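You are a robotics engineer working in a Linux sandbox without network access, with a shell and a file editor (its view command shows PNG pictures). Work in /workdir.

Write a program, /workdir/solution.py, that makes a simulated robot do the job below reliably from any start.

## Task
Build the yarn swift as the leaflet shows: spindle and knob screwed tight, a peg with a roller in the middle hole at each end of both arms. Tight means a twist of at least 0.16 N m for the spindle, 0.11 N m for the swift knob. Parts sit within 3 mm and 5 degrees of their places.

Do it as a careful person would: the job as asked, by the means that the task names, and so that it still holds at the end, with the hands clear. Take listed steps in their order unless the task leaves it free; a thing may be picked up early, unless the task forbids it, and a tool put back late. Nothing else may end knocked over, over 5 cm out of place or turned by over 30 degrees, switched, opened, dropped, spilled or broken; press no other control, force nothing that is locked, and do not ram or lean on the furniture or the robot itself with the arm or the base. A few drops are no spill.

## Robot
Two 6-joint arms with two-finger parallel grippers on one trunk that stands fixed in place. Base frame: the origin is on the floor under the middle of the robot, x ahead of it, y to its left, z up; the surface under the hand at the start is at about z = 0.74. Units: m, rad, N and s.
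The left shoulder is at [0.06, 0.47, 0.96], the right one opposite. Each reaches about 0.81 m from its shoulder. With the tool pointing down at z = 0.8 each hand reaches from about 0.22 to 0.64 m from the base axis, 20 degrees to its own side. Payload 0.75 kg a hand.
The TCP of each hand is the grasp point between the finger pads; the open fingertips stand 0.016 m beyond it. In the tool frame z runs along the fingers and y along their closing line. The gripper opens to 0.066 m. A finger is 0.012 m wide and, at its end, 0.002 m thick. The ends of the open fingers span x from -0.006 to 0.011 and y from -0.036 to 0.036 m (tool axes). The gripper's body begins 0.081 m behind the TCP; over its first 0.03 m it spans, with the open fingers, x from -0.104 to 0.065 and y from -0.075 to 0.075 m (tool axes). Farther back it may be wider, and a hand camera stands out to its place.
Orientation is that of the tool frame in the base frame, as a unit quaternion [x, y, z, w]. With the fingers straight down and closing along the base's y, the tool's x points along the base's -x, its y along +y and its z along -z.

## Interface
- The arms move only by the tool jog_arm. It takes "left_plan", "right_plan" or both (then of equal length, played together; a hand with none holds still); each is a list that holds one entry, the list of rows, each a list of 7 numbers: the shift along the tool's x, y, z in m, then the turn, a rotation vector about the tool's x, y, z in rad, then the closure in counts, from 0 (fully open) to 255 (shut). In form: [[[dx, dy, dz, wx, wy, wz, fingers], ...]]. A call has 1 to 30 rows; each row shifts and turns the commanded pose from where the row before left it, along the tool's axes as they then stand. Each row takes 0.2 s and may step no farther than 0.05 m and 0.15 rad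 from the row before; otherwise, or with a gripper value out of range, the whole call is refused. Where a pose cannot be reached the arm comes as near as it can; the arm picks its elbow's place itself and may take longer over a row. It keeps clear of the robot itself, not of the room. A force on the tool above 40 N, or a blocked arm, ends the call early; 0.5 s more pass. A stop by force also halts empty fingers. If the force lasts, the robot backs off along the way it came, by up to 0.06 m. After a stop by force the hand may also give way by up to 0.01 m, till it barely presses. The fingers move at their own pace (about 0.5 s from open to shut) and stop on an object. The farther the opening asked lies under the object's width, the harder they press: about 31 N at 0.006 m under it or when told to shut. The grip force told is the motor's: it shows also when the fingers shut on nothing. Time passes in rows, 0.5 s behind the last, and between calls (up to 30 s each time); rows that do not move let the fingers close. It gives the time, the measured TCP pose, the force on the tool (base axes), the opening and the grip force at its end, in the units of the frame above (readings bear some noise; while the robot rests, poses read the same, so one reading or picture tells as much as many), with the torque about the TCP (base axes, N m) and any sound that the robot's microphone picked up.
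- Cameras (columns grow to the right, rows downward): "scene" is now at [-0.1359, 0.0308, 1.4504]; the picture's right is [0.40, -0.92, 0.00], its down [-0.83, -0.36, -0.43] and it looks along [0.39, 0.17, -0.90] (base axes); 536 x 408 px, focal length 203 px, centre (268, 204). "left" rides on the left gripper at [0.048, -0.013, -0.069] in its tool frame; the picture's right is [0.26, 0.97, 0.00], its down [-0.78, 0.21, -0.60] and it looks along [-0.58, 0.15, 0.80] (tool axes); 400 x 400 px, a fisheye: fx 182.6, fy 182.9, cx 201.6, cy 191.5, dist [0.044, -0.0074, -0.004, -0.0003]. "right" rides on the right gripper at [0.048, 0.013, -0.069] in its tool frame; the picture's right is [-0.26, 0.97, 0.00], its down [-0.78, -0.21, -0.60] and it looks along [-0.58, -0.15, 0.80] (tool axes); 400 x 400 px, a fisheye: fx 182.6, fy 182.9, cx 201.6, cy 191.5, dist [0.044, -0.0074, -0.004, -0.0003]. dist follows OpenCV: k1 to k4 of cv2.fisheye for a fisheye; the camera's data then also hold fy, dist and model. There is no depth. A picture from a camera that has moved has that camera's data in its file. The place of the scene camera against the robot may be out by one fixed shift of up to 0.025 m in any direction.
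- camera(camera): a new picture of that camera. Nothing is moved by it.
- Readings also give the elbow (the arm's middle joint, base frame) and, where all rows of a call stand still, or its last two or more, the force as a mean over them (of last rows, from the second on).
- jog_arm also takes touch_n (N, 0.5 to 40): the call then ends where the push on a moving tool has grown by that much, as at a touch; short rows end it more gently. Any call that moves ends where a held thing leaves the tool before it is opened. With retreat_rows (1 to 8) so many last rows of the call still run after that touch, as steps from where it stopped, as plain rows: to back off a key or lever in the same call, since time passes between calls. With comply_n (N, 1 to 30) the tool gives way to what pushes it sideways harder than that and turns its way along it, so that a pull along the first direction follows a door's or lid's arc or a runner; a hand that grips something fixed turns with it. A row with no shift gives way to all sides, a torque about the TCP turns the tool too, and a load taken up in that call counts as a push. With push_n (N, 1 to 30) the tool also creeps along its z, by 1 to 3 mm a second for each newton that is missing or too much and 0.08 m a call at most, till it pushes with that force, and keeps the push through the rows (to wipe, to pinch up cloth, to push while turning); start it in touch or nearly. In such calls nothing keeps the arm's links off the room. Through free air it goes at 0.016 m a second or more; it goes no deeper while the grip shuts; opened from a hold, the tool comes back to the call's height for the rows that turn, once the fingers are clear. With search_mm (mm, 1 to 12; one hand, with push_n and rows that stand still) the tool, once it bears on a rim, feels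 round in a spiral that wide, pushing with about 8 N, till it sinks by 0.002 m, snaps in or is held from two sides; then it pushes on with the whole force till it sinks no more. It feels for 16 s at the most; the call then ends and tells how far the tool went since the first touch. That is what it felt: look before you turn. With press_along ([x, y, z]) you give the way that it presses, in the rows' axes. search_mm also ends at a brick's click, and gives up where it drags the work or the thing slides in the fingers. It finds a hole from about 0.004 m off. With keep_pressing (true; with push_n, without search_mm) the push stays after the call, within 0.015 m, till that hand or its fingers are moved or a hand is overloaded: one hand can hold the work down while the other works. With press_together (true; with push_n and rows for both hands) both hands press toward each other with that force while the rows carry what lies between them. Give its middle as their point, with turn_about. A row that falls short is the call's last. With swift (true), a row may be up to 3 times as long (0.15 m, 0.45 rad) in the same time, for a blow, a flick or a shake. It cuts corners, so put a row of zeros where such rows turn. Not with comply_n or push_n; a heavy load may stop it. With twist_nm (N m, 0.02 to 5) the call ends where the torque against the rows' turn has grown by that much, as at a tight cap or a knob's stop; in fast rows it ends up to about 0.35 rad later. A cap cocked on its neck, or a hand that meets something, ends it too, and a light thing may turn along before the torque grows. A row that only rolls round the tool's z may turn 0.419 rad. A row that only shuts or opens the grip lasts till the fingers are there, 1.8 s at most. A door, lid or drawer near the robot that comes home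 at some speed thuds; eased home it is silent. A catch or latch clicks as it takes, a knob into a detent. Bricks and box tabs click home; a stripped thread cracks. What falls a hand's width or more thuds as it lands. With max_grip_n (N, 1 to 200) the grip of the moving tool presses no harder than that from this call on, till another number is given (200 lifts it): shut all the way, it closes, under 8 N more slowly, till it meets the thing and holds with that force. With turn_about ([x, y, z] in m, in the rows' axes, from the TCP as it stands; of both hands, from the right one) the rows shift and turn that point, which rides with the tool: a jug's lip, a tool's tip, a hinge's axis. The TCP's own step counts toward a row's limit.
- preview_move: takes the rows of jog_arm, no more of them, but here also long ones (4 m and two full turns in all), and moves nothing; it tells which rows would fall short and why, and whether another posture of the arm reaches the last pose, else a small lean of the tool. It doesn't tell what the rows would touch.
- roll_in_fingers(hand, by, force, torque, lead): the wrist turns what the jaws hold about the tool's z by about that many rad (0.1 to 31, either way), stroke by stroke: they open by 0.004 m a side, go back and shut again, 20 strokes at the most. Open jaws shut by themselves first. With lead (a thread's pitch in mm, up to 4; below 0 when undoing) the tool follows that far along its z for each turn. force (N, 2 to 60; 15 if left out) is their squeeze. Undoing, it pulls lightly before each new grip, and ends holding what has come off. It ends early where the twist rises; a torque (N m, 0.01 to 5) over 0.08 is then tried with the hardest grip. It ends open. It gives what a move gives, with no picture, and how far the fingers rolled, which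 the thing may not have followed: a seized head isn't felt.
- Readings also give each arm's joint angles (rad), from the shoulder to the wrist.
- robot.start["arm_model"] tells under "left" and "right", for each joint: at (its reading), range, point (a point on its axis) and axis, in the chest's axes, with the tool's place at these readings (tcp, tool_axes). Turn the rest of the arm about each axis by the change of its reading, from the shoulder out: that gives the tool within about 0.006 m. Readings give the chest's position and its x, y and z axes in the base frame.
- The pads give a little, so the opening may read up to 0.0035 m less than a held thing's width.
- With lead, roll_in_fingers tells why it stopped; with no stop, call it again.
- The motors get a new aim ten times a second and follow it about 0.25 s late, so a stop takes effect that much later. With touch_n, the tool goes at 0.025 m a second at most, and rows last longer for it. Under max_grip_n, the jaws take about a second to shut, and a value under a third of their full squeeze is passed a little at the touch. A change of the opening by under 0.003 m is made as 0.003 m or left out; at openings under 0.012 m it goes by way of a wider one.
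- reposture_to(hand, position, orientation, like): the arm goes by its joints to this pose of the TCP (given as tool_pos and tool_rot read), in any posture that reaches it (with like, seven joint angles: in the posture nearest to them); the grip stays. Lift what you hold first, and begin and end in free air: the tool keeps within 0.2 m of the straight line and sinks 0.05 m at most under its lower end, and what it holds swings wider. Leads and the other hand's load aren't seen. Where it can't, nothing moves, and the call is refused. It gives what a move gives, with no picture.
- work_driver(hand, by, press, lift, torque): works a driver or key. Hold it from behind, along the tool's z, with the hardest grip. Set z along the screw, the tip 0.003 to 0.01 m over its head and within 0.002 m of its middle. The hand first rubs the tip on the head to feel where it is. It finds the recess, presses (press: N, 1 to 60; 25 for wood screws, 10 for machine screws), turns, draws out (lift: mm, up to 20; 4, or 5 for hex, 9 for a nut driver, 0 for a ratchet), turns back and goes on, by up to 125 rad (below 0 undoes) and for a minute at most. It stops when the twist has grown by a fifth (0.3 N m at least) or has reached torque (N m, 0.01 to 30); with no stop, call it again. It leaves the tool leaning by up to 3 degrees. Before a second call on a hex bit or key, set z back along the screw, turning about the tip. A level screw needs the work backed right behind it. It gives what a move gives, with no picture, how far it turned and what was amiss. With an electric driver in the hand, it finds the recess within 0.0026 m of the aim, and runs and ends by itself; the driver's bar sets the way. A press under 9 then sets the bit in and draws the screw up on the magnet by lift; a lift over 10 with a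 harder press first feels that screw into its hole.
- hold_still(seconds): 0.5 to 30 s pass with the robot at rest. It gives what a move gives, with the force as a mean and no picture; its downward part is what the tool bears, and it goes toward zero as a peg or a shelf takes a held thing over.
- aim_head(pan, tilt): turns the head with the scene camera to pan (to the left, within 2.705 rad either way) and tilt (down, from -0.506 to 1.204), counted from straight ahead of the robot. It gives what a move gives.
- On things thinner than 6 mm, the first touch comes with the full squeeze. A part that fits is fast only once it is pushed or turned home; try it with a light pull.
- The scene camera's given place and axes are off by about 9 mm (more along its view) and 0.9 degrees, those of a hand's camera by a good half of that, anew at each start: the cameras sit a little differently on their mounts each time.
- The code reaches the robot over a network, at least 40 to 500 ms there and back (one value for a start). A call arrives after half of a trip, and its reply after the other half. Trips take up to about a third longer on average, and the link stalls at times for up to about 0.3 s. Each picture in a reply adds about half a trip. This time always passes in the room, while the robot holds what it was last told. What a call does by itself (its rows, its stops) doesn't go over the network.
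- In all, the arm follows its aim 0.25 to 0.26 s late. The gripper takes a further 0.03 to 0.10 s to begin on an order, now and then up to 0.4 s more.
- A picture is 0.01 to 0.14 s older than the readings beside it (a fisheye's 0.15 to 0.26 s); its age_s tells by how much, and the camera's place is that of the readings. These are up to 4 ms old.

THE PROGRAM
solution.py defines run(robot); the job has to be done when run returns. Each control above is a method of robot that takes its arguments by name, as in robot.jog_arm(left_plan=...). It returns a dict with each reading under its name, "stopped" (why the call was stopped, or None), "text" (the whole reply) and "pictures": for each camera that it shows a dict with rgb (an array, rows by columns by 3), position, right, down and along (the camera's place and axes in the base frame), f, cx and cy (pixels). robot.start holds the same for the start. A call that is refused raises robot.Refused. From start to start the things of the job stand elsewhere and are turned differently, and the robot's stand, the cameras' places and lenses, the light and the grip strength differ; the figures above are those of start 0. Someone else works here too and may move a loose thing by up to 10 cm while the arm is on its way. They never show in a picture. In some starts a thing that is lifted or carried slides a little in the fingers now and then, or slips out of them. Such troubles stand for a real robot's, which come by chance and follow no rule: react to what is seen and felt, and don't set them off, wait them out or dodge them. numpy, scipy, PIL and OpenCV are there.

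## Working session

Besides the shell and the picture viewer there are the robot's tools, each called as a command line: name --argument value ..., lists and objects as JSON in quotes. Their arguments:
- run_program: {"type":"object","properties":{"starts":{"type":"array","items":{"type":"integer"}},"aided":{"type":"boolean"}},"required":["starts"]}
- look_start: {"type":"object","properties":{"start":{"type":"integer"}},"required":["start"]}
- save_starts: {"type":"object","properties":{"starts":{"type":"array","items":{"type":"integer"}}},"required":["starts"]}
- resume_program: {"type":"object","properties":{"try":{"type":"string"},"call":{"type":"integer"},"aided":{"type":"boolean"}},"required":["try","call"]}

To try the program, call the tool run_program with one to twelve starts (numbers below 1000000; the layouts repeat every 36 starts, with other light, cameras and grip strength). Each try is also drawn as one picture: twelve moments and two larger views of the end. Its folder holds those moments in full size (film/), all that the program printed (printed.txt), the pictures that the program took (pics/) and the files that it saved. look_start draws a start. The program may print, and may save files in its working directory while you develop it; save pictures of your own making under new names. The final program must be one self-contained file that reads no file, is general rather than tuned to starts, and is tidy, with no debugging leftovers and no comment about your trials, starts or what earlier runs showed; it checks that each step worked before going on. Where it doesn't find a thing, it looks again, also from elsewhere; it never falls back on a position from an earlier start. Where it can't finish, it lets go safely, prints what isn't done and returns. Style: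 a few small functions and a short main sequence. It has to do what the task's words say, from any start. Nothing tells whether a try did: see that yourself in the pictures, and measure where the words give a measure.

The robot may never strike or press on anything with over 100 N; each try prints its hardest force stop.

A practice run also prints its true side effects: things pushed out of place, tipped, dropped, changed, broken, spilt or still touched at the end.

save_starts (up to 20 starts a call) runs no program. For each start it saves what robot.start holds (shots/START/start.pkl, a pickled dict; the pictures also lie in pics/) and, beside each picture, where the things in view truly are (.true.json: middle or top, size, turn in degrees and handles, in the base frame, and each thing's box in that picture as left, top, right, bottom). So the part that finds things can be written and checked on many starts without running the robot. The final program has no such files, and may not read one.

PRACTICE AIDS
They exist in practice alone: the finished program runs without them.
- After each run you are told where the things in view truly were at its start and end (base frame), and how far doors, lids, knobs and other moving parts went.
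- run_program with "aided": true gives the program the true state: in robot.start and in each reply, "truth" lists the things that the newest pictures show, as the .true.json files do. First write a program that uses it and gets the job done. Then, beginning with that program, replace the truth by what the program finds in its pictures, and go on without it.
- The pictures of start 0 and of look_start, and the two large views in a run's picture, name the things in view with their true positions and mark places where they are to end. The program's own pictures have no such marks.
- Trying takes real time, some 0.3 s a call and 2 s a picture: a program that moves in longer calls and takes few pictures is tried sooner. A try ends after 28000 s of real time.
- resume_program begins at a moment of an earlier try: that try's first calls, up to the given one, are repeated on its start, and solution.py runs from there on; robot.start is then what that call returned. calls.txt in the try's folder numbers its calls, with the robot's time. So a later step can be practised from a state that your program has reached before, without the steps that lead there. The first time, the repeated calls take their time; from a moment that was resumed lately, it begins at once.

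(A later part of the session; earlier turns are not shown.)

resume_program --try "045_start185" --call 118 --aided true

```text
start 185: the program ran to its end; ended at 412 s after 105 calls; force stops 0; side effects: none; picture: runs/046_start185/film.png
truly, at the start (base frame, m): swift base middle [0.334, 0.255, 0.75], turned 39.0 degrees; cross foot middle [0.384, 0.443, 0.75], turned 158.0 degrees; riser sleeve middle [0.564, 0.302, 0.75], turned 31.0 degrees; thrust washer middle [0.46, -0.082, 0.744], turned 82.0 degrees; pale arm middle [0.364, 0.578, 0.75], turned 11.0 degrees; red arm middle [0.324, 0.782, 0.75], turned 37.0 degrees; top washer middle [0.326, -0.169, 0.744], turned -114.0 degrees; wooden peg middle [0.57, 0.008, 0.786], turned -84.0 degrees; yarn roller middle [0.435, 0.083, 0.765], turned -66.0 degrees; wooden peg middle [0.575, -0.037, 0.786], turned -84.0 degrees; yarn roller middle [0.247, 0.071, 0.765], turned -97.0 degrees; wooden peg middle [0.579, -0.081, 0.786], turned -84.0 degrees; yarn roller middle [0.241, -0.071, 0.765], turned -101.0 degrees; wooden peg middle [0.584, -0.126, 0.786], turned -84.0 degrees; yarn roller middle [0.367, -0.086, 0.765], turned -53.0 degrees; spindle middle [0.605, 0.061, 0.751], turned -30.0 degrees
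truly, at the end (base frame, m): swift base middle [0.406, 0.174, 0.75], turned -108.0 degrees; cross foot middle [0.406, 0.174, 0.75], turned 162.0 degrees; riser sleeve middle [0.564, 0.302, 0.75], turned 31.0 degrees; thrust washer middle [0.46, -0.082, 0.744], turned 82.0 degrees; pale arm middle [0.364, 0.578, 0.75], turned 11.0 degrees; red arm middle [0.324, 0.782, 0.75], turned 37.0 degrees; top washer middle [0.326, -0.169, 0.744], turned -114.0 degrees; wooden peg middle [0.57, 0.008, 0.786], turned -84.0 degrees; yarn roller middle [0.496, 0.481, 0.765], turned -22.0 degrees; wooden peg middle [0.575, -0.037, 0.786], turned -84.0 degrees; yarn roller middle [0.247, 0.071, 0.765], turned -97.0 degrees; wooden peg middle [0.579, -0.081, 0.786], turned -84.0 degrees; yarn roller middle [0.241, -0.071, 0.765], turned -101.0 degrees; wooden peg middle [0.584, -0.126, 0.786], turned -84.0 degrees; yarn roller middle [0.367, -0.086, 0.765], turned -53.0 degrees; spindle middle [0.605, 0.061, 0.751], turned -30.0 degrees
```

```bash
cd /workdir && ls && wc -l src/* && cat dev/mk.sh && cat dev/final.sh && ls runs | tail -5 && df -h . | tail -1
```

```text
dev
old
pics
runs
shots
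solution.py
src
start0
view
  106 src/a_geometry.py
  134 src/b_parts.py
  204 src/c_vision.py
  185 src/d_filter.py
  200 src/e_arm.py
  205 src/f_plan.py
  163 src/g_find.py
  426 src/h_skills.py
  251 src/i_work.py
  117 src/j_main.py
 1991 total
#!/bin/bash
# dev build: sources + harness + given experiment
cd /workdir; (echo "import os; os.environ['OPENBLAS_NUM_THREADS']='1'"; cat src/*.py dev/harness.py "$@") > solution.py; python3 -c "import ast;ast.parse(open('solution.py').read())"
#!/bin/bash
# final build: sources without dev lines
cd /workdir; cat src/*.py | grep -v '#dev$' > solution.py; python3 -c "import ast;ast.parse(open('solution.py').read())"; grep -nE '\b(say|DEV|note|checkpoint|mm|near_truth)\(' solution.py; wc solution.py
045_start159
045_start160
045_start185
045_start214
046_start185
/dev/vda        252G   36G   47G  44% /
```

```bash
cd /workdir && bash dev/mk.sh && cat src/j_main.py src/g_find.py
```

```text
# ---------------------------------------------------------------- the job

def stack(part, seat):
    bring(part, seat)
    part.build_in(seat.local[2, 3])


def survey(world):
    """find the parts"""
    posts = list(POSTS)

    def attempt():
        while posts:
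            map_table(look_from(world, *posts.pop(0)), world)
        find_missing(world)
        return True

    for arm in world.arms:
        arm.regain_aim()
        arm.find_camera()
    persist(world, attempt)
    world.table = world.backdrop < TABLE + MM
    block = world.all(RACK)[0]
    if sum(peg.local[0, 3] for peg in world.all(PEG)) < 0:
        block.turn_round()


def lay_cross(world):
    """lay the cross foot on the base"""
    base, foot = world.all(BASE) + world.all(FOOT)
    site = choose_site(base, foot)
    clear_site(world, site)
    bring(base, Seat(None, site))
    if base.pose[:3, 0] @ site[:3, 0] < 0:
        base.turn_round()
    stack(foot, Notch(base, at(0, 90), 20))


def fit_spindle(world):
    """screw in the spindle"""
    base, spindle = world.all(BASE) + world.all(SPINDLE)
    bring(spindle, Seat(base, at(7), 10))
    screw_tight(world.arms[0], spindle, home=2, level=25, push=6, needed=.16)


def stack_arms(world):
    """put on the sleeve, the washers and the arms"""
    base, sleeve, thrust, pale, red, washer = (world.all(kind)[0] for kind in (BASE, SLEEVE, THRUST, PALE, RED, WASHER))
    stack(sleeve, Seat(base, at(36), 70))
    stack(thrust, Seat(base, at(56), 50))
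    for part in [washer, *world.all(KNOB), *world.all(ROLLER)]:
        lay_ready(part, base.pose)
    stack(pale, Seat(base, at(64), 42))
    if pale.local[0, 0] < 0:
        pale.turn_round()
    stack(red, Seat(pale, at(0, 90), 42))
    stack(washer, Seat(base, at(84), 22))


def fit_knob(world):
    """screw on the knob"""
    base, knob = world.all(BASE) + world.all(KNOB)
    bring(knob, Seat(base, at(101), 5))
    screw_tight(world.arms[0], knob, home=94, level=99, push=3, needed=.11)


def fit_pegs(world):
    """press in the pegs"""
    pale, red = world.all(PALE) + world.all(RED)
    for quarter, peg in enumerate(sorted(world.all(PEG), key=lambda peg: norm(peg.centre - pale.centre))):
        turn_arms(world.arms[0], pale, -quarter * np.pi / 2)
        holes = [Hole(bar, x) for bar in (pale, red) for x in (-150, 150)]
        hole = max(holes, key=lambda hole: (inv(pale.parent.pose) @ hole.pose)[0, 3])
        persist(world, lambda: bring(peg, hole) or press(peg, hole), 4)


def fit_rollers(world):
    """put the rollers on the pegs"""
    pale, rollers = world.all(PALE)[0], world.all(ROLLER)
    for quarter in (3, 2, 1, 0):
        turn_arms(world.arms[0], pale, -quarter * np.pi / 2)
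        peg = max(world.all(PEG), key=lambda peg: (inv(pale.parent.pose) @ peg.pose)[0, 3])
        seat = Seat(peg, at(20 - peg.local[2, 3] / MM), 69)
        roller = min(rollers, key=lambda roller: holds(roller, roller.pose, Relief(world, but=[roller])).min())
        bring(roller, seat)
        rollers.remove(roller)
    turn_arms(world.arms[0], pale, 0)


def stand_clear(world):
    """set down whatever is still held and take the hands away"""
    def attempt():
        for arm in world.arms:
            if arm.load:
                set_aside(arm)
            park(arm)
        return True

    persist(world, attempt, 3)


STEPS = [survey, lay_cross, fit_spindle, stack_arms, fit_knob, fit_pegs, fit_rollers]


def run(robot):
    world, undone = World(), list(STEPS)
    for name in ("left", "right"):
        Arm(world, robot, name)
    try:
        try:
            while undone:
                undone[0](world)
                del undone[0]
        finally:
            stand_clear(world)
    except (Trouble, DeadEnd, robot.Refused) as reason:
        print(f"Stopped: {reason}. Not done:", "; ".join(step.__doc__ for step in undone or [stand_clear]))
# ---------------------------------------------------------------- finding parts

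STRIDE = 3 * MM  # of the maps in which parts are sought


def unexplained(view, bodies):
    """A mask of the pixels that show neither the robot nor one of these bodies."""
    pixels = np.mgrid[:400:2, :400:2].T.reshape(-1, 2) + .5
    clear = view.inside(pixels) & (cast(view, pixels, [PLATE, *view.hands, *bodies])[1] < 0)
    return cv2.resize(clear.reshape(200, 200).astype(np.float32), (400, 400))


def footprints(part, pose):
    """Masks, seen from above, of a part's first solid, of all of it and of a band around it."""
    half = int(norm(part.high - part.low) / 2 / STRIDE) + 6
    masks = np.zeros((len(part.solids), 2 * half + 1, 2 * half + 1), np.float32)
    for mask, solid in zip(masks, part.solids):
        corners = (apply(pose, solid.corners)[:, :2] * .95 / STRIDE + half).round().astype(np.int32)
        cv2.fillConvexPoly(mask, cv2.convexHull(corners), 1)
    whole = masks.max(0)
    return masks[0], whole, cv2.dilate(whole, disc(5 * CELL)) - cv2.dilate(whole, disc(2 * CELL))


def sightings(view, part, clear, needed):
    """Poses on the table, the likeliest first, where a patch of the part's colour has its size."""
    colour, bare = part.solids[0].colour[:3], bareness(view.image)
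    hue_leeway = .07 + .25 * norm(unit(colour) - unit(np.ones(3)))
    coloured = np.max([resemblance(view.image, look, hue_leeway, .48) for look in view.looks(colour)], 0)
    uneven = cv2.morphologyEx(np.log(view.image.mean(2) + .05), cv2.MORPH_GRADIENT, np.ones((3, 3)))
    layers = np.dstack([coloured, 1 - bare * np.interp(uneven, (.08, .2), (1, 0)), bare]) * clear[..., None]
    layers[..., 1:] += .5 - .5 * clear[..., None]
    ground = view.camera.pose[:2, 3] + STRIDE * np.mgrid[-150:151, -150:151].T
    near = norm(ground - view.camera.pose[:2, 3], axis=2) < .3
    found = []
    for lying, yaws in postures(part):
        top = apply(resting(part, np.zeros(2), 0., lying), part.solids[0].corners)[:, 2].max() - lying * part.high[0]
        maps = view.sample(view.project(np.dstack([ground, np.full(near.shape, top)])), layers)
        for yaw in yaws:
            masks = footprints(part, resting(part, np.zeros(2), yaw, lying))
            if maps[..., 0].sum() < .5 * masks[0].sum():
                break
            score = near * np.prod([cv2.filter2D(maps[..., k], -1, mask / mask.sum()) for k, mask in enumerate(masks)], 0)
            for _ in range(2):
                spot = ground.reshape(-1, 2)[score.argmax()]
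                found.append((score.max(), resting(part, spot, yaw, lying)))
                score[norm(ground - spot, axis=2) < .03] = 0
    found.sort(key=lambda sighting: -sighting[0])
    DEV.scores = [round(float(s), 2) for s, _ in found[:3]]  #dev
    return [pose for score, pose in found[:3] if score > needed]


def postures(part):
    """The ways in which a part can rest: whether it lies on its side, and the headings that look different."""
    if part.kind in OBLONG:
        return [(False, np.arange(0, 180, 4) * DEG)]
    return [(False, [0.])] * (part.kind not in (SPINDLE, PEG)) + [(True, np.arange(0, 360, 15) * DEG)] * (part.kind == SPINDLE or part.handled)


def distinctness(view, part, others):
    """How far (0 to 1) the picture has the part's colours within its outline and bare table around it."""
    corners = view.project(apply(part.pose, lattice(part.low, part.high, .05))).round().astype(int)
    (left, top), (right, bottom) = (corners.min(0) - 8).clip(0, 390), (corners.max(0) + 8).clip(10, 400)
    pixels = np.mgrid[left:right, top:bottom].T
    _, owner, colour = cast(view, np.vstack(pixels), [part, *others, PLATE, *view.hands])
    owner = np.where(view.inside(pixels), owner.reshape(pixels.shape[:2]), 99)
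    seen, own = view.sample(pixels), (owner == 0).astype(np.uint8)
    core = cv2.distanceTransform(own, cv2.DIST_L2, 3).clip(1, 2) - 1
    band = (cv2.distanceTransform(1 - own, cv2.DIST_L2, 3) < 6) & (owner != 0)
    open_ = band & (cv2.distanceTransform((owner < 0).astype(np.uint8), cv2.DIST_L2, 3) > 2)
    hidden = band & (owner > len(others)) & (part.kind not in OBLONG)
    alike = norm(unit(seen) - unit(view.looks(colour.reshape(seen.shape))), axis=3).min(0) < .14
    within = (core * alike * (1 - resemblance(seen, np.full(3, .9), .04, .3))).sum() / (core.sum() + 1)
    around = ((bareness(seen) * open_).sum() + 20) / (open_.sum() + .5 * hidden.sum() + 20)
    DEV.shares = np.round([within, around], 2).tolist()  #dev
    return min(within, around)


def free_holes(rack, parts):
    """The places in the peg block in which none of these parts stands."""
    return [at(4, 0, x) for x in RACK_HOLES
            if all(norm(gap(rack.pose @ at(4, 0, x), part.pose)[:3]) > .01 for part in parts if part is not rack)]


def guesses(view, part, others, needed):
    """Where a part may be, and how surely: in the block, on the table, about its seat, or askew on another part."""
    rack, seat = part.world.all(RACK)[0], part.seat
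    if part.kind in (PEG, SPINDLE) and rack.shown and not rack.missing:
        for hole in free_holes(rack, others):
            yield rack, rack.pose @ hole, spread(.2, .2, .2, .7, .7, 0)
    poses = sightings(view, part, unexplained(view, others), needed - (.3 if part.kind in (*OBLONG, SPINDLE) else .4))
    for pose in poses:
        yield None, pose, ON_TABLE * 4 if pose[2, 2] > .7 else spread(4, 4, 4, 4, 4, 8)
    if part.handled and seat.parent and not part.built_in:
        for share, lean in ((0, 3), (.45, 3), (.9, 14)):
            yield seat.parent, seat.over(seat.pose, share * seat.entry), spread(1, 1, 6, lean, lean, 3)
    if part.handled and part.kind in BARS:
        for pose in poses:
            yield None, frame(.014 * unit(gap(pose, view.camera.pose)[:3])) @ pose, spread(4, 4, 5, 10, 10, 4)


def spot(view, part, needed):
    """Seeks a part in the picture, and takes its place from there if outline and colours fit."""
    world = part.world
    others = [other for other in world.known(but=part.family()) if not other.missing]
    for parent, pose, doubt in guesses(view, part, others, needed):
        memory = world.memory()
        part.put(parent, pose, doubt)
        if parent is None:
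            part.tie_to(view.camera)
        DEV.shares = None  #dev
        fits = part in world.fit(view, [part], needed - .15 * (part.kind in OBLONG))
        confirmed = fits and (parent or part.shown > 15 and distinctness(view, part, others) > needed)
        if fits: say('SPOT', part.kind, DEV.scores, part.shown, part.found, (part.centre / MM).round(), DEV.shares, confirmed)  #dev
        if confirmed:
            for member in part.family():
                member.missing = part.kind == RACK and member is not part
            return
        world.recall(memory)


LOOKALIKES = {KNOB: OBLONG, SPINDLE: (ROLLER, RACK), PEG: (RACK, PALE)}


def spot_missing(view, world, needed):
    """Seeks the parts that are missing or fit badly, the large ones first, but none while one that looks like it is missing."""
    for part in sorted(world.parts, key=lambda part: -np.prod(part.high - part.low) * (part.kind not in LOOKALIKES)):
        doubtful = part.missing or part.shown > 25 and part.found < .6 and not part.handled
        if doubtful and not any(other.missing and other.kind in LOOKALIKES.get(part.kind, ()) for other in world.parts):
            spot(view, part, needed)


def tell_feet_apart(view, world):
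    """Weighs which of the two dark bars has its notch up, and swaps their names if need be."""
    pair = world.all(BASE) + world.all(FOOT)
    for part, other in (pair, pair[::-1]):
        for sign, solids in ((1, part.solids), (-1, other.solids)):
            edges = outline(view, [Body(solids, part.pose)], world.known(but=[part]))
            edges = edges[abs(edges["local"][:, 0]) < .02]
            if len(edges) and part.found > .5 and not part.missing:
                part.votes += sign * edges["weight"] @ (match(view, edges, edges["pixel"], 1)[1] - .5)
    say('VOTES', [round(float(part.votes)) for part in pair])  #dev
    if pair[0].votes + pair[1].votes < 0 and not any(part.parent for part in pair):
        for part, kind in zip(pair, (FOOT, BASE)):
            part.kind, part.solids, part.votes = kind, SHAPES[kind], -part.votes


def map_table(view, world):
    """Notes where the table is bare; what else stands on it counts as high, and the wide leaflet as leaning back."""
    ground = np.dstack([CORNER + CELL * np.mgrid[:GRID[1], :GRID[0]].T, np.full(GRID, TABLE)])
    near = norm(ground - view.camera.pose[:3, 3], axis=2) < .6
    world.bare += near * view.sample(view.project(ground), bareness(view.image) * unexplained(view, []))
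    bare = cv2.morphologyEx((world.bare > .9).astype(np.uint8), cv2.MORPH_OPEN, disc(8 * MM))
    bare |= cv2.dilate((heights_of(world.known()) > TABLE + MM).astype(np.uint8), disc(8 * MM))
    bare = cv2.morphologyEx(bare, cv2.MORPH_CLOSE, disc(.02))
    rim = max(cv2.findContours(bare, cv2.RETR_EXTERNAL, cv2.CHAIN_APPROX_SIMPLE)[0], key=cv2.contourArea)
    table = cv2.fillConvexPoly(np.zeros_like(bare), cv2.convexHull(rim), 1)
    standing = cv2.morphologyEx(table & ~bare, cv2.MORPH_OPEN, disc(.02)) * (ground[..., 0] > .4)
    inward = cv2.distanceTransform(standing, cv2.DIST_L2, 5) * CELL
    leaflet = cv2.distanceTransform((inward < .07).astype(np.uint8), cv2.DIST_L2, 5) * CELL < .11
    heights = np.where(leaflet, (.02 + 2 * inward).clip(0, .3), .2) * standing
    world.backdrop = (TABLE + heights + 2 * MM * (1 - (table & bare))).astype(np.float32)
```

run_program --starts '[221,195,165,166,167,257,168,169]' --aided true

```text
start 221: the program ran to its end; ended at 2710 s after 1317 calls; force stops 0; side effects: none; picture: runs/047_start221/film.png
truly, at the start (base frame, m): swift base middle [0.334, 0.255, 0.75], turned 39.0 degrees; cross foot middle [0.384, 0.443, 0.75], turned 158.0 degrees; riser sleeve middle [0.564, 0.302, 0.75], turned 31.0 degrees; thrust washer middle [0.46, -0.082, 0.744], turned 82.0 degrees; pale arm middle [0.364, 0.578, 0.75], turned 11.0 degrees; red arm middle [0.324, 0.782, 0.75], turned 37.0 degrees; top washer middle [0.326, -0.169, 0.744], turned -114.0 degrees; wooden peg middle [0.57, 0.008, 0.786], turned -84.0 degrees; yarn roller middle [0.435, 0.083, 0.765], turned -66.0 degrees; wooden peg middle [0.575, -0.037, 0.786], turned -84.0 degrees; yarn roller middle [0.247, 0.071, 0.765], turned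 -97.0 degrees; wooden peg middle [0.579, -0.081, 0.786], turned -84.0 degrees; yarn roller middle [0.241, -0.071, 0.765], turned -101.0 degrees; wooden peg middle [0.584, -0.126, 0.786], turned -84.0 degrees; yarn roller middle [0.367, -0.086, 0.765], turned -53.0 degrees; spindle middle [0.605, 0.061, 0.751], turned -30.0 degrees
truly, at the end (base frame, m): swift base middle [0.395, 0.17, 0.75], turned -115.0 degrees; cross foot middle [0.395, 0.17, 0.75], turned 155.0 degrees; riser sleeve middle [0.395, 0.17, 0.786], turned 89.0 degrees; thrust washer middle [0.395, 0.17, 0.8], turned 134.0 degrees; pale arm middle [0.395, 0.17, 0.814], turned -117.0 degrees; red arm middle [0.395, 0.17, 0.814], turned -27.0 degrees; top washer middle [0.395, 0.17, 0.828], turned 162.0 degrees; wooden peg middle [0.328, 0.036, 0.851], turned -85.0 degrees; yarn roller middle [0.263, 0.239, 0.849], turned -155.0 degrees; wooden peg middle [0.529, 0.1, 0.851], turned 50.0 degrees; yarn roller middle [0.328, 0.036, 0.849], turned -141.0 degrees; yarn roller middle [0.528, 0.1, 0.849], turned 22.0 degrees; yarn roller middle [0.462, 0.304, 0.849], turned 143.0 degrees; spindle middle [0.395, 0.17, 0.794], turned 25.0 degrees; swift knob middle [0.395, 0.17, 0.844], turned 139.0 degrees; succulent middle [0.681, 0.819, 0.792], turned -72.0 degrees

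start 195: the program ran to its end; ended at 2471 s after 1319 calls; force stops 0; side effects: none; picture: runs/047_start195/film.png
truly, at the start (base frame, m): swift base middle [0.396, 0.202, 0.75], turned -77.0 degrees; cross foot middle [0.535, 0.148, 0.75], turned 110.0 degrees; riser sleeve middle [0.488, -0.016, 0.75], turned -66.0 degrees; thrust washer middle [0.414, -0.318, 0.744], turned -29.0 degrees; pale arm middle [0.497, 0.458, 0.75], turned -5.0 degrees; red arm middle [0.572, 0.625, 0.75], turned -10.0 degrees; top washer middle [0.648, -0.202, 0.744], turned 149.0 degrees; wooden peg middle [0.514, -0.166, 0.786], turned -97.0 degrees; yarn roller middle [0.287, -0.034, 0.765], turned -80.0 degrees; wooden peg middle [0.509, -0.211, 0.786], turned -97.0 degrees; yarn roller middle [0.347, -0.115, 0.765], turned -83.0 degrees; wooden peg middle [0.504, -0.256, 0.786], turned -97.0 degrees; yarn roller middle [0.367, -0.183, 0.765], turned -71.0 degrees; wooden peg middle [0.498, -0.301, 0.786], turned -97.0 degrees; yarn roller middle [0.246, -0.201, 0.765], turned -91.0 degrees; spindle middle [0.442, -0.099, 0.751], turned 136.0 degrees
truly, at the end (base frame, m): swift base middle [0.406, 0.146, 0.75], turned -99.0 degrees; cross foot middle [0.406, 0.146, 0.75], turned -9.0 degrees; pale arm middle [0.406, 0.146, 0.814], turned -100.0 degrees; red arm middle [0.406, 0.146, 0.814], turned -11.0 degrees; wooden peg middle [0.379, -0.002, 0.851], turned -53.0 degrees; yarn roller middle [0.379, -0.002, 0.849], turned -137.0 degrees; wooden peg middle [0.554, 0.117, 0.851], turned 51.0 degrees; yarn roller middle [0.554, 0.117, 0.849], turned -2.0 degrees; yarn roller middle [0.258, 0.176, 0.849], turned -124.0 degrees; yarn roller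 middle [0.433, 0.293, 0.849], turned 47.0 degrees; spindle middle [0.406, 0.146, 0.794], turned -58.0 degrees; swift knob middle [0.406, 0.146, 0.844], turned -30.0 degrees; peg block middle [0.501, -0.214, 0.751], turned -97.0 degrees

start 165: the program ran to its end; ended at 2137 s after 1264 calls; force stops 0; side effects: none; picture: runs/047_start165/film.png
truly, at the start (base frame, m): swift base middle [0.436, 0.273, 0.75], turned 20.0 degrees; cross foot middle [0.369, 0.42, 0.75], turned 24.0 degrees; riser sleeve middle [0.371, 0.155, 0.75], turned 53.0 degrees; thrust washer middle [0.493, -0.202, 0.744], turned 44.0 degrees; pale arm middle [0.454, 0.547, 0.75], turned 11.0 degrees; red arm middle [0.43, 0.724, 0.75], turned -28.0 degrees; top washer middle [0.49, 0.041, 0.744], turned -139.0 degrees; wooden peg middle [0.575, 0.034, 0.786], turned -85.0 degrees; yarn roller middle [0.312, 0.134, 0.765], turned -125.0 degrees; wooden peg middle [0.579, -0.011, 0.786], turned -85.0 degrees; yarn roller middle [0.366, 0.01, 0.765], turned -79.0 degrees; wooden peg middle [0.583, -0.055, 0.786], turned -85.0 degrees; yarn roller middle [0.264, -0.07, 0.765], turned -103.0 degrees; wooden peg middle [0.587, -0.1, 0.786], turned -85.0 degrees; yarn roller middle [0.362, -0.11, 0.765], turned -75.0 degrees; spindle middle [0.571, 0.079, 0.796], turned -85.0 degrees
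truly, at the end (base frame, m): swift base middle [0.411, 0.192, 0.75], turned -128.0 degrees; cross foot middle [0.411, 0.192, 0.75], turned -36.0 degrees; pale arm middle [0.411, 0.192, 0.814], turned -129.0 degrees; red arm middle [0.411, 0.192, 0.814], turned -40.0 degrees; yarn roller middle [0.316, 0.076, 0.849], turned -137.0 degrees; yarn roller middle [0.526, 0.094, 0.849], turned -34.0 degrees; wooden peg middle [0.506, 0.308, 0.851], turned 141.0 degrees; yarn roller middle [0.298, 0.288, 0.849], turned -172.0 degrees; wooden peg middle [0.298, 0.288, 0.851], turned -148.0 degrees; yarn roller middle [0.507, 0.308, 0.849], turned 136.0 degrees; swift knob middle [0.411, 0.192, 0.844], turned -126.0 degrees

start 166: the program ran to its end; ended at 1855 s after 1246 calls; force stops 0; side effects: none; picture: runs/047_start166/film.png
truly, at the start (base frame, m): swift base middle [0.348, 0.278, 0.75], turned -93.0 degrees; cross foot middle [0.474, 0.315, 0.75], turned -93.0 degrees; riser sleeve middle [0.258, 0.33, 0.75], turned 149.0 degrees; thrust washer middle [0.289, -0.019, 0.744], turned -122.0 degrees; pale arm middle [0.529, 0.588, 0.75], turned 4.0 degrees; red arm middle [0.379, 0.742, 0.75], turned 13.0 degrees; top washer middle [0.283, 0.193, 0.744], turned 90.0 degrees; wooden peg middle [0.527, 0.076, 0.786], turned -96.0 degrees; yarn roller middle [0.371, 0.091, 0.765], turned -94.0 degrees; wooden peg middle [0.523, 0.031, 0.786], turned -96.0 degrees; yarn roller middle [0.432, 0.017, 0.765], turned -85.0 degrees; wooden peg middle [0.519, -0.014, 0.786], turned -96.0 degrees; yarn roller middle [0.443, 0.069, 0.765], turned -82.0 degrees; wooden peg middle [0.514, -0.059, 0.786], turned -96.0 degrees; yarn roller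 middle [0.497, -0.12, 0.765], turned -65.0 degrees; spindle middle [0.532, 0.12, 0.796], turned -96.0 degrees
truly, at the end (base frame, m): swift base middle [0.388, 0.255, 0.75], turned -100.0 degrees; cross foot middle [0.388, 0.255, 0.75], turned -9.0 degrees; thrust washer middle [0.388, 0.256, 0.8], turned -77.0 degrees; pale arm middle [0.388, 0.256, 0.814], turned -101.0 degrees; red arm middle [0.388, 0.256, 0.814], turned 168.0 degrees; top washer middle [0.388, 0.255, 0.828], turned -40.0 degrees; wooden peg middle [0.359, 0.109, 0.851], turned -176.0 degrees; yarn roller middle [0.417, 0.403, 0.849], turned 76.0 degrees; wooden peg middle [0.536, 0.225, 0.851], turned -16.0 degrees; yarn roller middle [0.536, 0.225, 0.849], turned 14.0 degrees; yarn roller middle [0.359, 0.109, 0.849], turned -108.0 degrees; yarn roller middle [0.241, 0.286, 0.849], turned -103.0 degrees; spindle middle [0.388, 0.255, 0.794], turned -84.0 degrees; swift knob middle [0.388, 0.255, 0.844], turned 26.0 degrees

start 167: the program ran to its end; ended at 1895 s after 1227 calls; force stops 0; side effects: none; picture: runs/047_start167/film.png
truly, at the start (base frame, m): swift base middle [0.45, 0.101, 0.75], turned -170.0 degrees; cross foot middle [0.528, 0.362, 0.75], turned 12.0 degrees; riser sleeve middle [0.332, 0.226, 0.75], turned -29.0 degrees; thrust washer middle [0.241, -0.137, 0.744], turned 89.0 degrees; pale arm middle [0.462, 0.458, 0.75], turned -6.0 degrees; red arm middle [0.511, 0.546, 0.75], turned -21.0 degrees; top washer middle [0.229, 0.124, 0.744], turned 53.0 degrees; wooden peg middle [0.453, -0.086, 0.786], turned -91.0 degrees; yarn roller middle [0.321, -0.06, 0.765], turned -84.0 degrees; wooden peg middle [0.452, -0.131, 0.786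], turned -91.0 degrees; yarn roller middle [0.348, -0.123, 0.765], turned -79.0 degrees; wooden peg middle [0.451, -0.176, 0.786], turned -91.0 degrees; yarn roller middle [0.364, -0.251, 0.765], turned -103.0 degrees; wooden peg middle [0.45, -0.221, 0.786], turned -91.0 degrees; yarn roller middle [0.282, -0.345, 0.765], turned 53.0 degrees; spindle middle [0.595, -0.087, 0.751], turned -19.0 degrees
truly, at the end (base frame, m): swift base middle [0.421, 0.158, 0.75], turned -103.0 degrees; cross foot middle [0.421, 0.158, 0.75], turned -13.0 degrees; pale arm middle [0.421, 0.158, 0.814], turned -105.0 degrees; red arm middle [0.421, 0.158, 0.814], turned -16.0 degrees; wooden peg middle [0.383, 0.012, 0.851], turned -91.0 degrees; yarn roller middle [0.566, 0.117, 0.849], turned 2.0 degrees; yarn roller middle [0.46, 0.303, 0.849], turned 130.0 degrees; wooden peg middle [0.46, 0.303, 0.851], turned 122.0 degrees; yarn roller middle [0.276, 0.199, 0.849], turned 151.0 degrees; wooden peg middle [0.276, 0.198, 0.851], turned -170.0 degrees; yarn roller middle [0.383, 0.012, 0.849], turned -6.0 degrees; swift knob middle [0.421, 0.158, 0.844], turned -36.0 degrees; peg block middle [0.447, -0.132, 0.751], turned -93.0 degrees

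start 257: the program ran to its end; ended at 358 s after 156 calls; force stops 0; side effects: none; picture: runs/047_start257/film.png
truly, at the start (base frame, m): swift base middle [0.334, 0.255, 0.75], turned 39.0 degrees; cross foot middle [0.384, 0.443, 0.75], turned 158.0 degrees; riser sleeve middle [0.564, 0.302, 0.75], turned 31.0 degrees; thrust washer middle [0.46, -0.082, 0.744], turned 82.0 degrees; pale arm middle [0.364, 0.578, 0.75], turned 11.0 degrees; red arm middle [0.324, 0.782, 0.75], turned 37.0 degrees; top washer middle [0.326, -0.169, 0.744], turned -114.0 degrees; wooden peg middle [0.57, 0.008, 0.786], turned -84.0 degrees; yarn roller middle [0.435, 0.083, 0.765], turned -66.0 degrees; wooden peg middle [0.575, -0.037, 0.786], turned -84.0 degrees; yarn roller middle [0.247, 0.071, 0.765], turned -97.0 degrees; wooden peg middle [0.579, -0.081, 0.786], turned -84.0 degrees; yarn roller middle [0.241, -0.071, 0.765], turned -101.0 degrees; wooden peg middle [0.584, -0.126, 0.786], turned -84.0 degrees; yarn roller middle [0.367, -0.086, 0.765], turned -53.0 degrees; spindle middle [0.605, 0.061, 0.751], turned -30.0 degrees
truly, at the end (base frame, m): swift base middle [0.334, 0.255, 0.75], turned 39.0 degrees; cross foot middle [0.384, 0.443, 0.75], turned 158.0 degrees; riser sleeve middle [0.564, 0.302, 0.75], turned 31.0 degrees; thrust washer middle [0.46, -0.082, 0.744], turned 82.0 degrees; pale arm middle [0.364, 0.578, 0.75], turned 11.0 degrees; red arm middle [0.324, 0.782, 0.75], turned 37.0 degrees; top washer middle [0.326, -0.169, 0.744], turned -114.0 degrees; wooden peg middle [0.57, 0.008, 0.786], turned -84.0 degrees; yarn roller middle [0.435, 0.083, 0.765], turned -66.0 degrees; wooden peg middle [0.575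, -0.037, 0.786], turned -84.0 degrees; yarn roller middle [0.247, 0.071, 0.765], turned -97.0 degrees; wooden peg middle [0.579, -0.081, 0.786], turned -84.0 degrees; yarn roller middle [0.241, -0.071, 0.765], turned -101.0 degrees; wooden peg middle [0.584, -0.126, 0.786], turned -84.0 degrees; yarn roller middle [0.367, -0.086, 0.765], turned -53.0 degrees; spindle middle [0.605, 0.061, 0.751], turned -30.0 degrees
FAILED the swift knob is not to be found

start 168: the program ran to its end; ended at 151 s after 58 calls; force stops 0; side effects: none; picture: runs/047_start168/film.png
truly, at the start (base frame, m): swift base middle [0.246, 0.205, 0.75], turned -90.0 degrees; cross foot middle [0.483, 0.25, 0.75], turned -53.0 degrees; riser sleeve middle [0.314, 0.082, 0.75], turned 45.0 degrees; thrust washer middle [0.514, 0.016, 0.744], turned -56.0 degrees; pale arm middle [0.401, 0.422, 0.75], turned 6.0 degrees; red arm middle [0.358, 0.594, 0.75], turned -26.0 degrees; top washer middle [0.232, -0.156, 0.744], turned -4.0 degrees; wooden peg middle [0.506, -0.173, 0.786], turned -66.0 degrees; yarn roller middle [0.406, -0.066, 0.765], turned -90.0 degrees; wooden peg middle [0.525, -0.214, 0.786], turned -66.0 degrees; yarn roller middle [0.341, -0.074, 0.765], turned -64.0 degrees; wooden peg middle [0.543, -0.255, 0.786], turned -66.0 degrees; yarn roller middle [0.376, -0.167, 0.765], turned -125.0 degrees; wooden peg middle [0.561, -0.296, 0.786], turned -66.0 degrees; yarn roller middle [0.256, -0.302, 0.765], turned -120.0 degrees; spindle middle [0.519, -0.104, 0.751], turned 166.0 degrees
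truly, at the end (base frame, m): swift base middle [0.232, 0.108, 0.75], turned -93.0 degrees; cross foot middle [0.483, 0.25, 0.75], turned -53.0 degrees; riser sleeve middle [0.314, 0.082, 0.75], turned 45.0 degrees; thrust washer middle [0.514, 0.016, 0.744], turned -56.0 degrees; pale arm middle [0.401, 0.422, 0.75], turned 6.0 degrees; red arm middle [0.358, 0.594, 0.75], turned -26.0 degrees; top washer middle [0.232, -0.156, 0.744], turned -4.0 degrees; wooden peg middle [0.506, -0.173, 0.786], turned -66.0 degrees; yarn roller middle [0.406, -0.066, 0.765], turned -90.0 degrees; wooden peg middle [0.525, -0.214, 0.786], turned -66.0 degrees; yarn roller middle [0.341, -0.074, 0.765], turned -64.0 degrees; wooden peg middle [0.543, -0.255, 0.786], turned -66.0 degrees; yarn roller middle [0.376, -0.167, 0.765], turned -125.0 degrees; wooden peg middle [0.561, -0.296, 0.786], turned -66.0 degrees; yarn roller middle [0.256, -0.302, 0.765], turned -120.0 degrees; spindle middle [0.519, -0.104, 0.751], turned 166.0 degrees
FAILED no hand can get the swift base to its place

start 169: the program ran to its end; ended at 1912 s after 1236 calls; force stops 0; side effects: none; picture: runs/047_start169/film.png
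truly, at the start (base frame, m): swift base middle [0.361, 0.258, 0.75], turned 70.0 degrees; cross foot middle [0.481, 0.326, 0.75], turned 86.0 degrees; riser sleeve middle [0.359, -0.011, 0.75], turned 77.0 degrees; thrust washer middle [0.226, -0.065, 0.744], turned -77.0 degrees; pale arm middle [0.433, 0.575, 0.75], turned -1.0 degrees; red arm middle [0.408, 0.655, 0.75], turned -5.0 degrees; top washer middle [0.373, -0.286, 0.744], turned -120.0 degrees; wooden peg middle [0.487, -0.049, 0.786], turned -92.0 degrees; yarn roller middle [0.315, 0.071, 0.765], turned -126.0 degrees; wooden peg middle [0.485, -0.094, 0.786], turned -92.0 degrees; yarn roller middle [0.383, -0.064, 0.765], turned -93.0 degrees; wooden peg middle [0.483, -0.139, 0.786], turned -92.0 degrees; yarn roller middle [0.236, 0.019, 0.765], turned -82.0 degrees; wooden peg middle [0.481, -0.184, 0.786], turned -92.0 degrees; yarn roller middle [0.335, -0.144, 0.765], turned -132.0 degrees; spindle middle [0.504, 0.094, 0.751], turned -11.0 degrees
truly, at the end (base frame, m): swift base middle [0.401, 0.194, 0.75], turned 82.0 degrees; cross foot middle [0.402, 0.194, 0.75], turned -7.0 degrees; pale arm middle [0.402, 0.194, 0.814], turned -98.0 degrees; red arm middle [0.402, 0.194, 0.814], turned -9.0 degrees; wooden peg middle [0.38, 0.046, 0.851], turned -81.0 degrees; yarn roller middle [0.38, 0.046, 0.849], turned -174.0 degrees; yarn roller middle [0.423, 0.343, 0.849], turned 88.0 degrees; yarn roller middle [0.549, 0.169, 0.849], turned 44.0 degrees; yarn roller middle [0.254, 0.22, 0.849], turned 104.0 degrees; swift knob middle [0.401, 0.194, 0.844], turned -64.0 degrees; peg block middle [0.483, -0.1, 0.751], turned -94.0 degrees; succulent middle [0.764, 0.745, 0.792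], turned -80.0 degrees
```

```bash
cd /workdir && cat dev/l && tail -40 runs/047_start168/printed.txt | cut -c1-220; echo ------; grep -v "^ *$" runs/047_start257/printed.txt | grep -iE "knob|TROUBLE|NOT" | head -30 | cut -c1-200
```

```text
#!/bin/bash
# l run start from to [grep -v pattern]
d=/workdir/runs/$(printf %03d $1)_start$2; awk -v a=$3 -v b=$4 '{n=substr($1,2)+0} n>=a&&n<=b' $d/log.txt | grep -v "wobble\|None stops so far\|reposture_to\|hold_still\|${5:-SEEN\|approach\|SPOT\|VOTES}" | sed 's/  */ /g; s/\[ /[/g' | cut -c1-${W:-200} | head -${H:-50}
FAILED no hand can get the swift base to its place
------
FAILED the swift knob is not to be found
```

View /workdir/runs/047_start257/film.png

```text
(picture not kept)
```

```bash
cd /workdir && grep -iE "SPOT|TROUBLE|NOT SEEN|missing" runs/047_start257/log.txt | sed 's/  */ /g' | cut -c1-170 | head -60; echo ------; H=60 dev/l 47 168 0 60 "approach\|VOTES\|SPOT\|jog_arm\|camera"
```

```text
[19 26] SPOT pale arm [0.41, 0.39, 0.36] 331.376 0.735 [339. 771. 750.] [0.88, 0.95] True
[25 47] SPOT swift base [0.75, 0.71, 0.69] 317.723 0.614 [385. 437. 750.] [1.0, 0.94] True
[27 55] SPOT swift base [0.45, 0.44, 0.41] 156.136 0.91 [333. 249. 750.] [0.99, 0.98] True
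[29 62] SPOT peg block [0.5, 0.49, 0.47] 121.151 0.726 [570. -47. 751.] [0.99, 0.8] True
[29 62] SPOT riser sleeve [0.68, 0.29] 60.528 0.99 [563. 293. 750.] [0.99, 1.0] True
[31 69] SPOT yarn roller [0.67, 0.35] 105.553 0.813 [431. 76. 765.] [0.96, 0.95] True
[31 69] SPOT yarn roller [0.34, 0.19] 84.4 0.91 [361. -92. 765.] [1.0, 0.9] True
[31 69] SPOT thrust washer [0.72, 0.26] 37.414 1.0 [454. -89. 744.] [0.99, 0.99] True
[31 69] SPOT wooden peg [0.01, 0.01] 14.654 1.0 [575. -90. 787.] None <<run_path>.Part object at 0x7fc234d8f980>
[31 69] SPOT wooden peg [0.01, 0.01] 10.83 1.0 [570. -45. 787.] None <<run_path>.Part object at 0x7fc234d8f980>
[31 69] SPOT wooden peg [0.01, 0.01] 9.94 1.0 [565. -0. 787.] None <<run_path>.Part object at 0x7fc234d8f980>
[31 69] SPOT wooden peg [0.01, 0.01] 21.361 0.887 [ 578. -135. 787.] None <<run_path>.Part object at 0x7fc234d8f980>
[33 74] SPOT yarn roller [0.69, 0.11] 80.931 0.724 [241. 66. 765.] [0.99, 0.86] True
[36 83] SPOT yarn roller [0.82, 0.15] 77.479 0.782 [238. -73. 765.] [0.95, 0.9] True
[36 83] SPOT top washer [0.82, 0.01] 47.664 0.984 [ 323. -171. 744.] [0.99, 1.0] True
[42 98] SPOT spindle [0.47, 0.35, 0.35] 23.106 0.869 [606. 62. 745.] [0.93, 0.99] True
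[44 103] MISSING ['red arm', 'swift knob']
[46 106] MISSING ['red arm', 'swift knob']
[48 110] MISSING ['red arm', 'swift knob']
[50 114] MISSING ['red arm', 'swift knob']
[52 120] MISSING ['red arm', 'swift knob']
[54 123] MISSING ['red arm', 'swift knob']
[57 131] MISSING ['red arm', 'swift knob']
[59 136] MISSING ['red arm', 'swift knob']
[61 140] MISSING ['red arm', 'swift knob']
[63 145] MISSING ['red arm', 'swift knob']
[65 149] MISSING ['red arm', 'swift knob']
[67 153] MISSING ['red arm', 'swift knob']
[69 158] MISSING ['red arm', 'swift knob']
[71 162] MISSING ['red arm', 'swift knob']
[73 167] MISSING ['red arm', 'swift knob']
[75 172] MISSING ['red arm', 'swift knob']
[77 177] MISSING ['red arm', 'swift knob']
[80 186] MISSING ['red arm', 'swift knob']
[82 189] MISSING ['red arm', 'swift knob']
[84 193] MISSING ['red arm', 'swift knob']
[86 197] MISSING ['red arm', 'swift knob']
[88 202] MISSING ['red arm', 'swift knob']
[90 206] MISSING ['red arm', 'swift knob']
[93 214] MISSING ['red arm', 'swift knob']
[95 218] MISSING ['red arm', 'swift knob']
[97 222] MISSING ['red arm', 'swift knob']
[99 227] MISSING ['red arm', 'swift knob']
[101 231] MISSING ['red arm', 'swift knob']
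[103 235] MISSING ['red arm', 'swift knob']
[105 239] MISSING ['red arm', 'swift knob']
[107 242] MISSING ['red arm', 'swift knob']
[109 247] MISSING ['red arm', 'swift knob']
[111 252] MISSING ['red arm', 'swift knob']
[113 257] MISSING ['red arm', 'swift knob', 'peg block']
[116 266] MISSING ['red arm', 'swift knob', 'peg block']
[118 270] MISSING ['red arm', 'swift knob']
[120 275] MISSING ['red arm', 'swift knob']
[122 278] MISSING ['red arm', 'swift knob']
[124 282] MISSING ['red arm', 'swift knob']
[126 286] MISSING ['red arm', 'swift knob']
[128 292] MISSING ['red arm', 'swift knob']
[130 294] MISSING ['red arm', 'swift knob']
[133 303] MISSING ['red arm', 'swift knob']
[135 307] MISSING ['red arm', 'swift knob']
------
[0 0] STEP survey real 0
[17 21] SEEN 
[19 30] SEEN 
[21 39] SEEN 
[23 48] SEEN red:129/0.73
[25 56] SEEN red:375/0.96
[27 64] SEEN foot:159/0.97 pale:541/0.92 red:212/0.96
[29 70] SEEN foot:295/0.95 pale:145/1.00 red:46/0.98
[31 77] SEEN foot:244/0.96 thrust:43/0.97
[33 84] SEEN foot:176/0.99 pale:208/0.99 red:93/0.92 sleeve:52/0.99 roller:100/0.92 roller:106/0.93
[36 95] SEEN base:59/0.45 sleeve:66/0.99 thrust:33/1.00 roller:108/0.88 roller:102/0.88 roller:104/0.94
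[38 100] SEEN washer:54/0.98 roller:87/0.93 roller:108/0.95 roller:106/0.88 roller:84/0.91
[40 106] SEEN base:43/0.99 foot:91/0.92 pale:78/0.94 red:84/0.88 sleeve:22/0.93 thrust:27/1.00 roller:80/0.97 roller:64/0.89 roller:85/0.92 roller:110/0.92
[42 113] SEEN foot:19/1.00 spindle:35/0.33 thrust:58/0.98 block:186/0.79 peg:29/1.00
[44 118] SEEN base:26/1.00 foot:142/0.96 pale:171/0.96 red:139/0.88 spindle:25/0.53 sleeve:27/0.93 thrust:41/0.98 washer:50/1.00 peg:13/0.96 roller:101/0.86 block:161/0.73 peg:13/0.98 roller:108/0.86 
[45 118] CHECKPOINT after survey
[45 118] STEP lay_cross real 171
[45 118] SITE 0.352 [400. 127.1 740. -0. -0. -95. ]
[45 118] route swift base 0.932 stop 0 left pitch 0.0 width 28.0
[49 131] SEEN base:553/0.78 foot:50/1.00 sleeve:61/0.97 washer:22/0.99 knob:19/1.00 roller:36/0.86 block:16/1.00 roller:61/0.86 roller:27/0.87 roller:43/0.93
[52 137] SEEN base:449/0.00 sleeve:53/0.96 washer:24/1.00 knob:19/1.00 roller:29/0.86 roller:60/0.84 roller:26/0.80 roller:39/0.85
[52 137] SEEN base:268/0.24 sleeve:52/0.96 washer:23/0.94 knob:19/1.00 roller:30/0.91 roller:62/0.77 roller:21/0.82 roller:41/0.86
[52 137] SEEN base:263/0.22 sleeve:54/0.96 washer:24/1.00 knob:16/1.00 roller:28/0.87 roller:61/0.80 roller:25/0.80 roller:37/0.86
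[52 137] NOT SEEN swift base 262.967 [0.0, 0.0, 0.0]
[52 137] TROUBLE the swift base is not where it was thought to be
[53 139] MISSING ['swift base']
[56 145] SEEN base:213/0.00 foot:133/0.97 pale:308/0.99 red:128/0.97 sleeve:63/0.99 thrust:41/0.97
[56 145] MISSING ['swift base']
[58 150] SEEN base:269/0.07 foot:193/0.96 pale:227/0.99 red:85/0.96 sleeve:48/0.99
[58 150] route swift base 1000.029 stop 0 left pitch 0.0 width 28.0
[58 150] route swift base 1000.029 stop 0 left pitch 0.0 width 28.0
[58 150] route swift base 1000.029 stop 0 left pitch 0.0 width 28.0
[58 150] route swift base 1000.029 stop 0 left pitch 0.0 width 28.0
[58 150] FAILED no hand can get the swift base to its place
```

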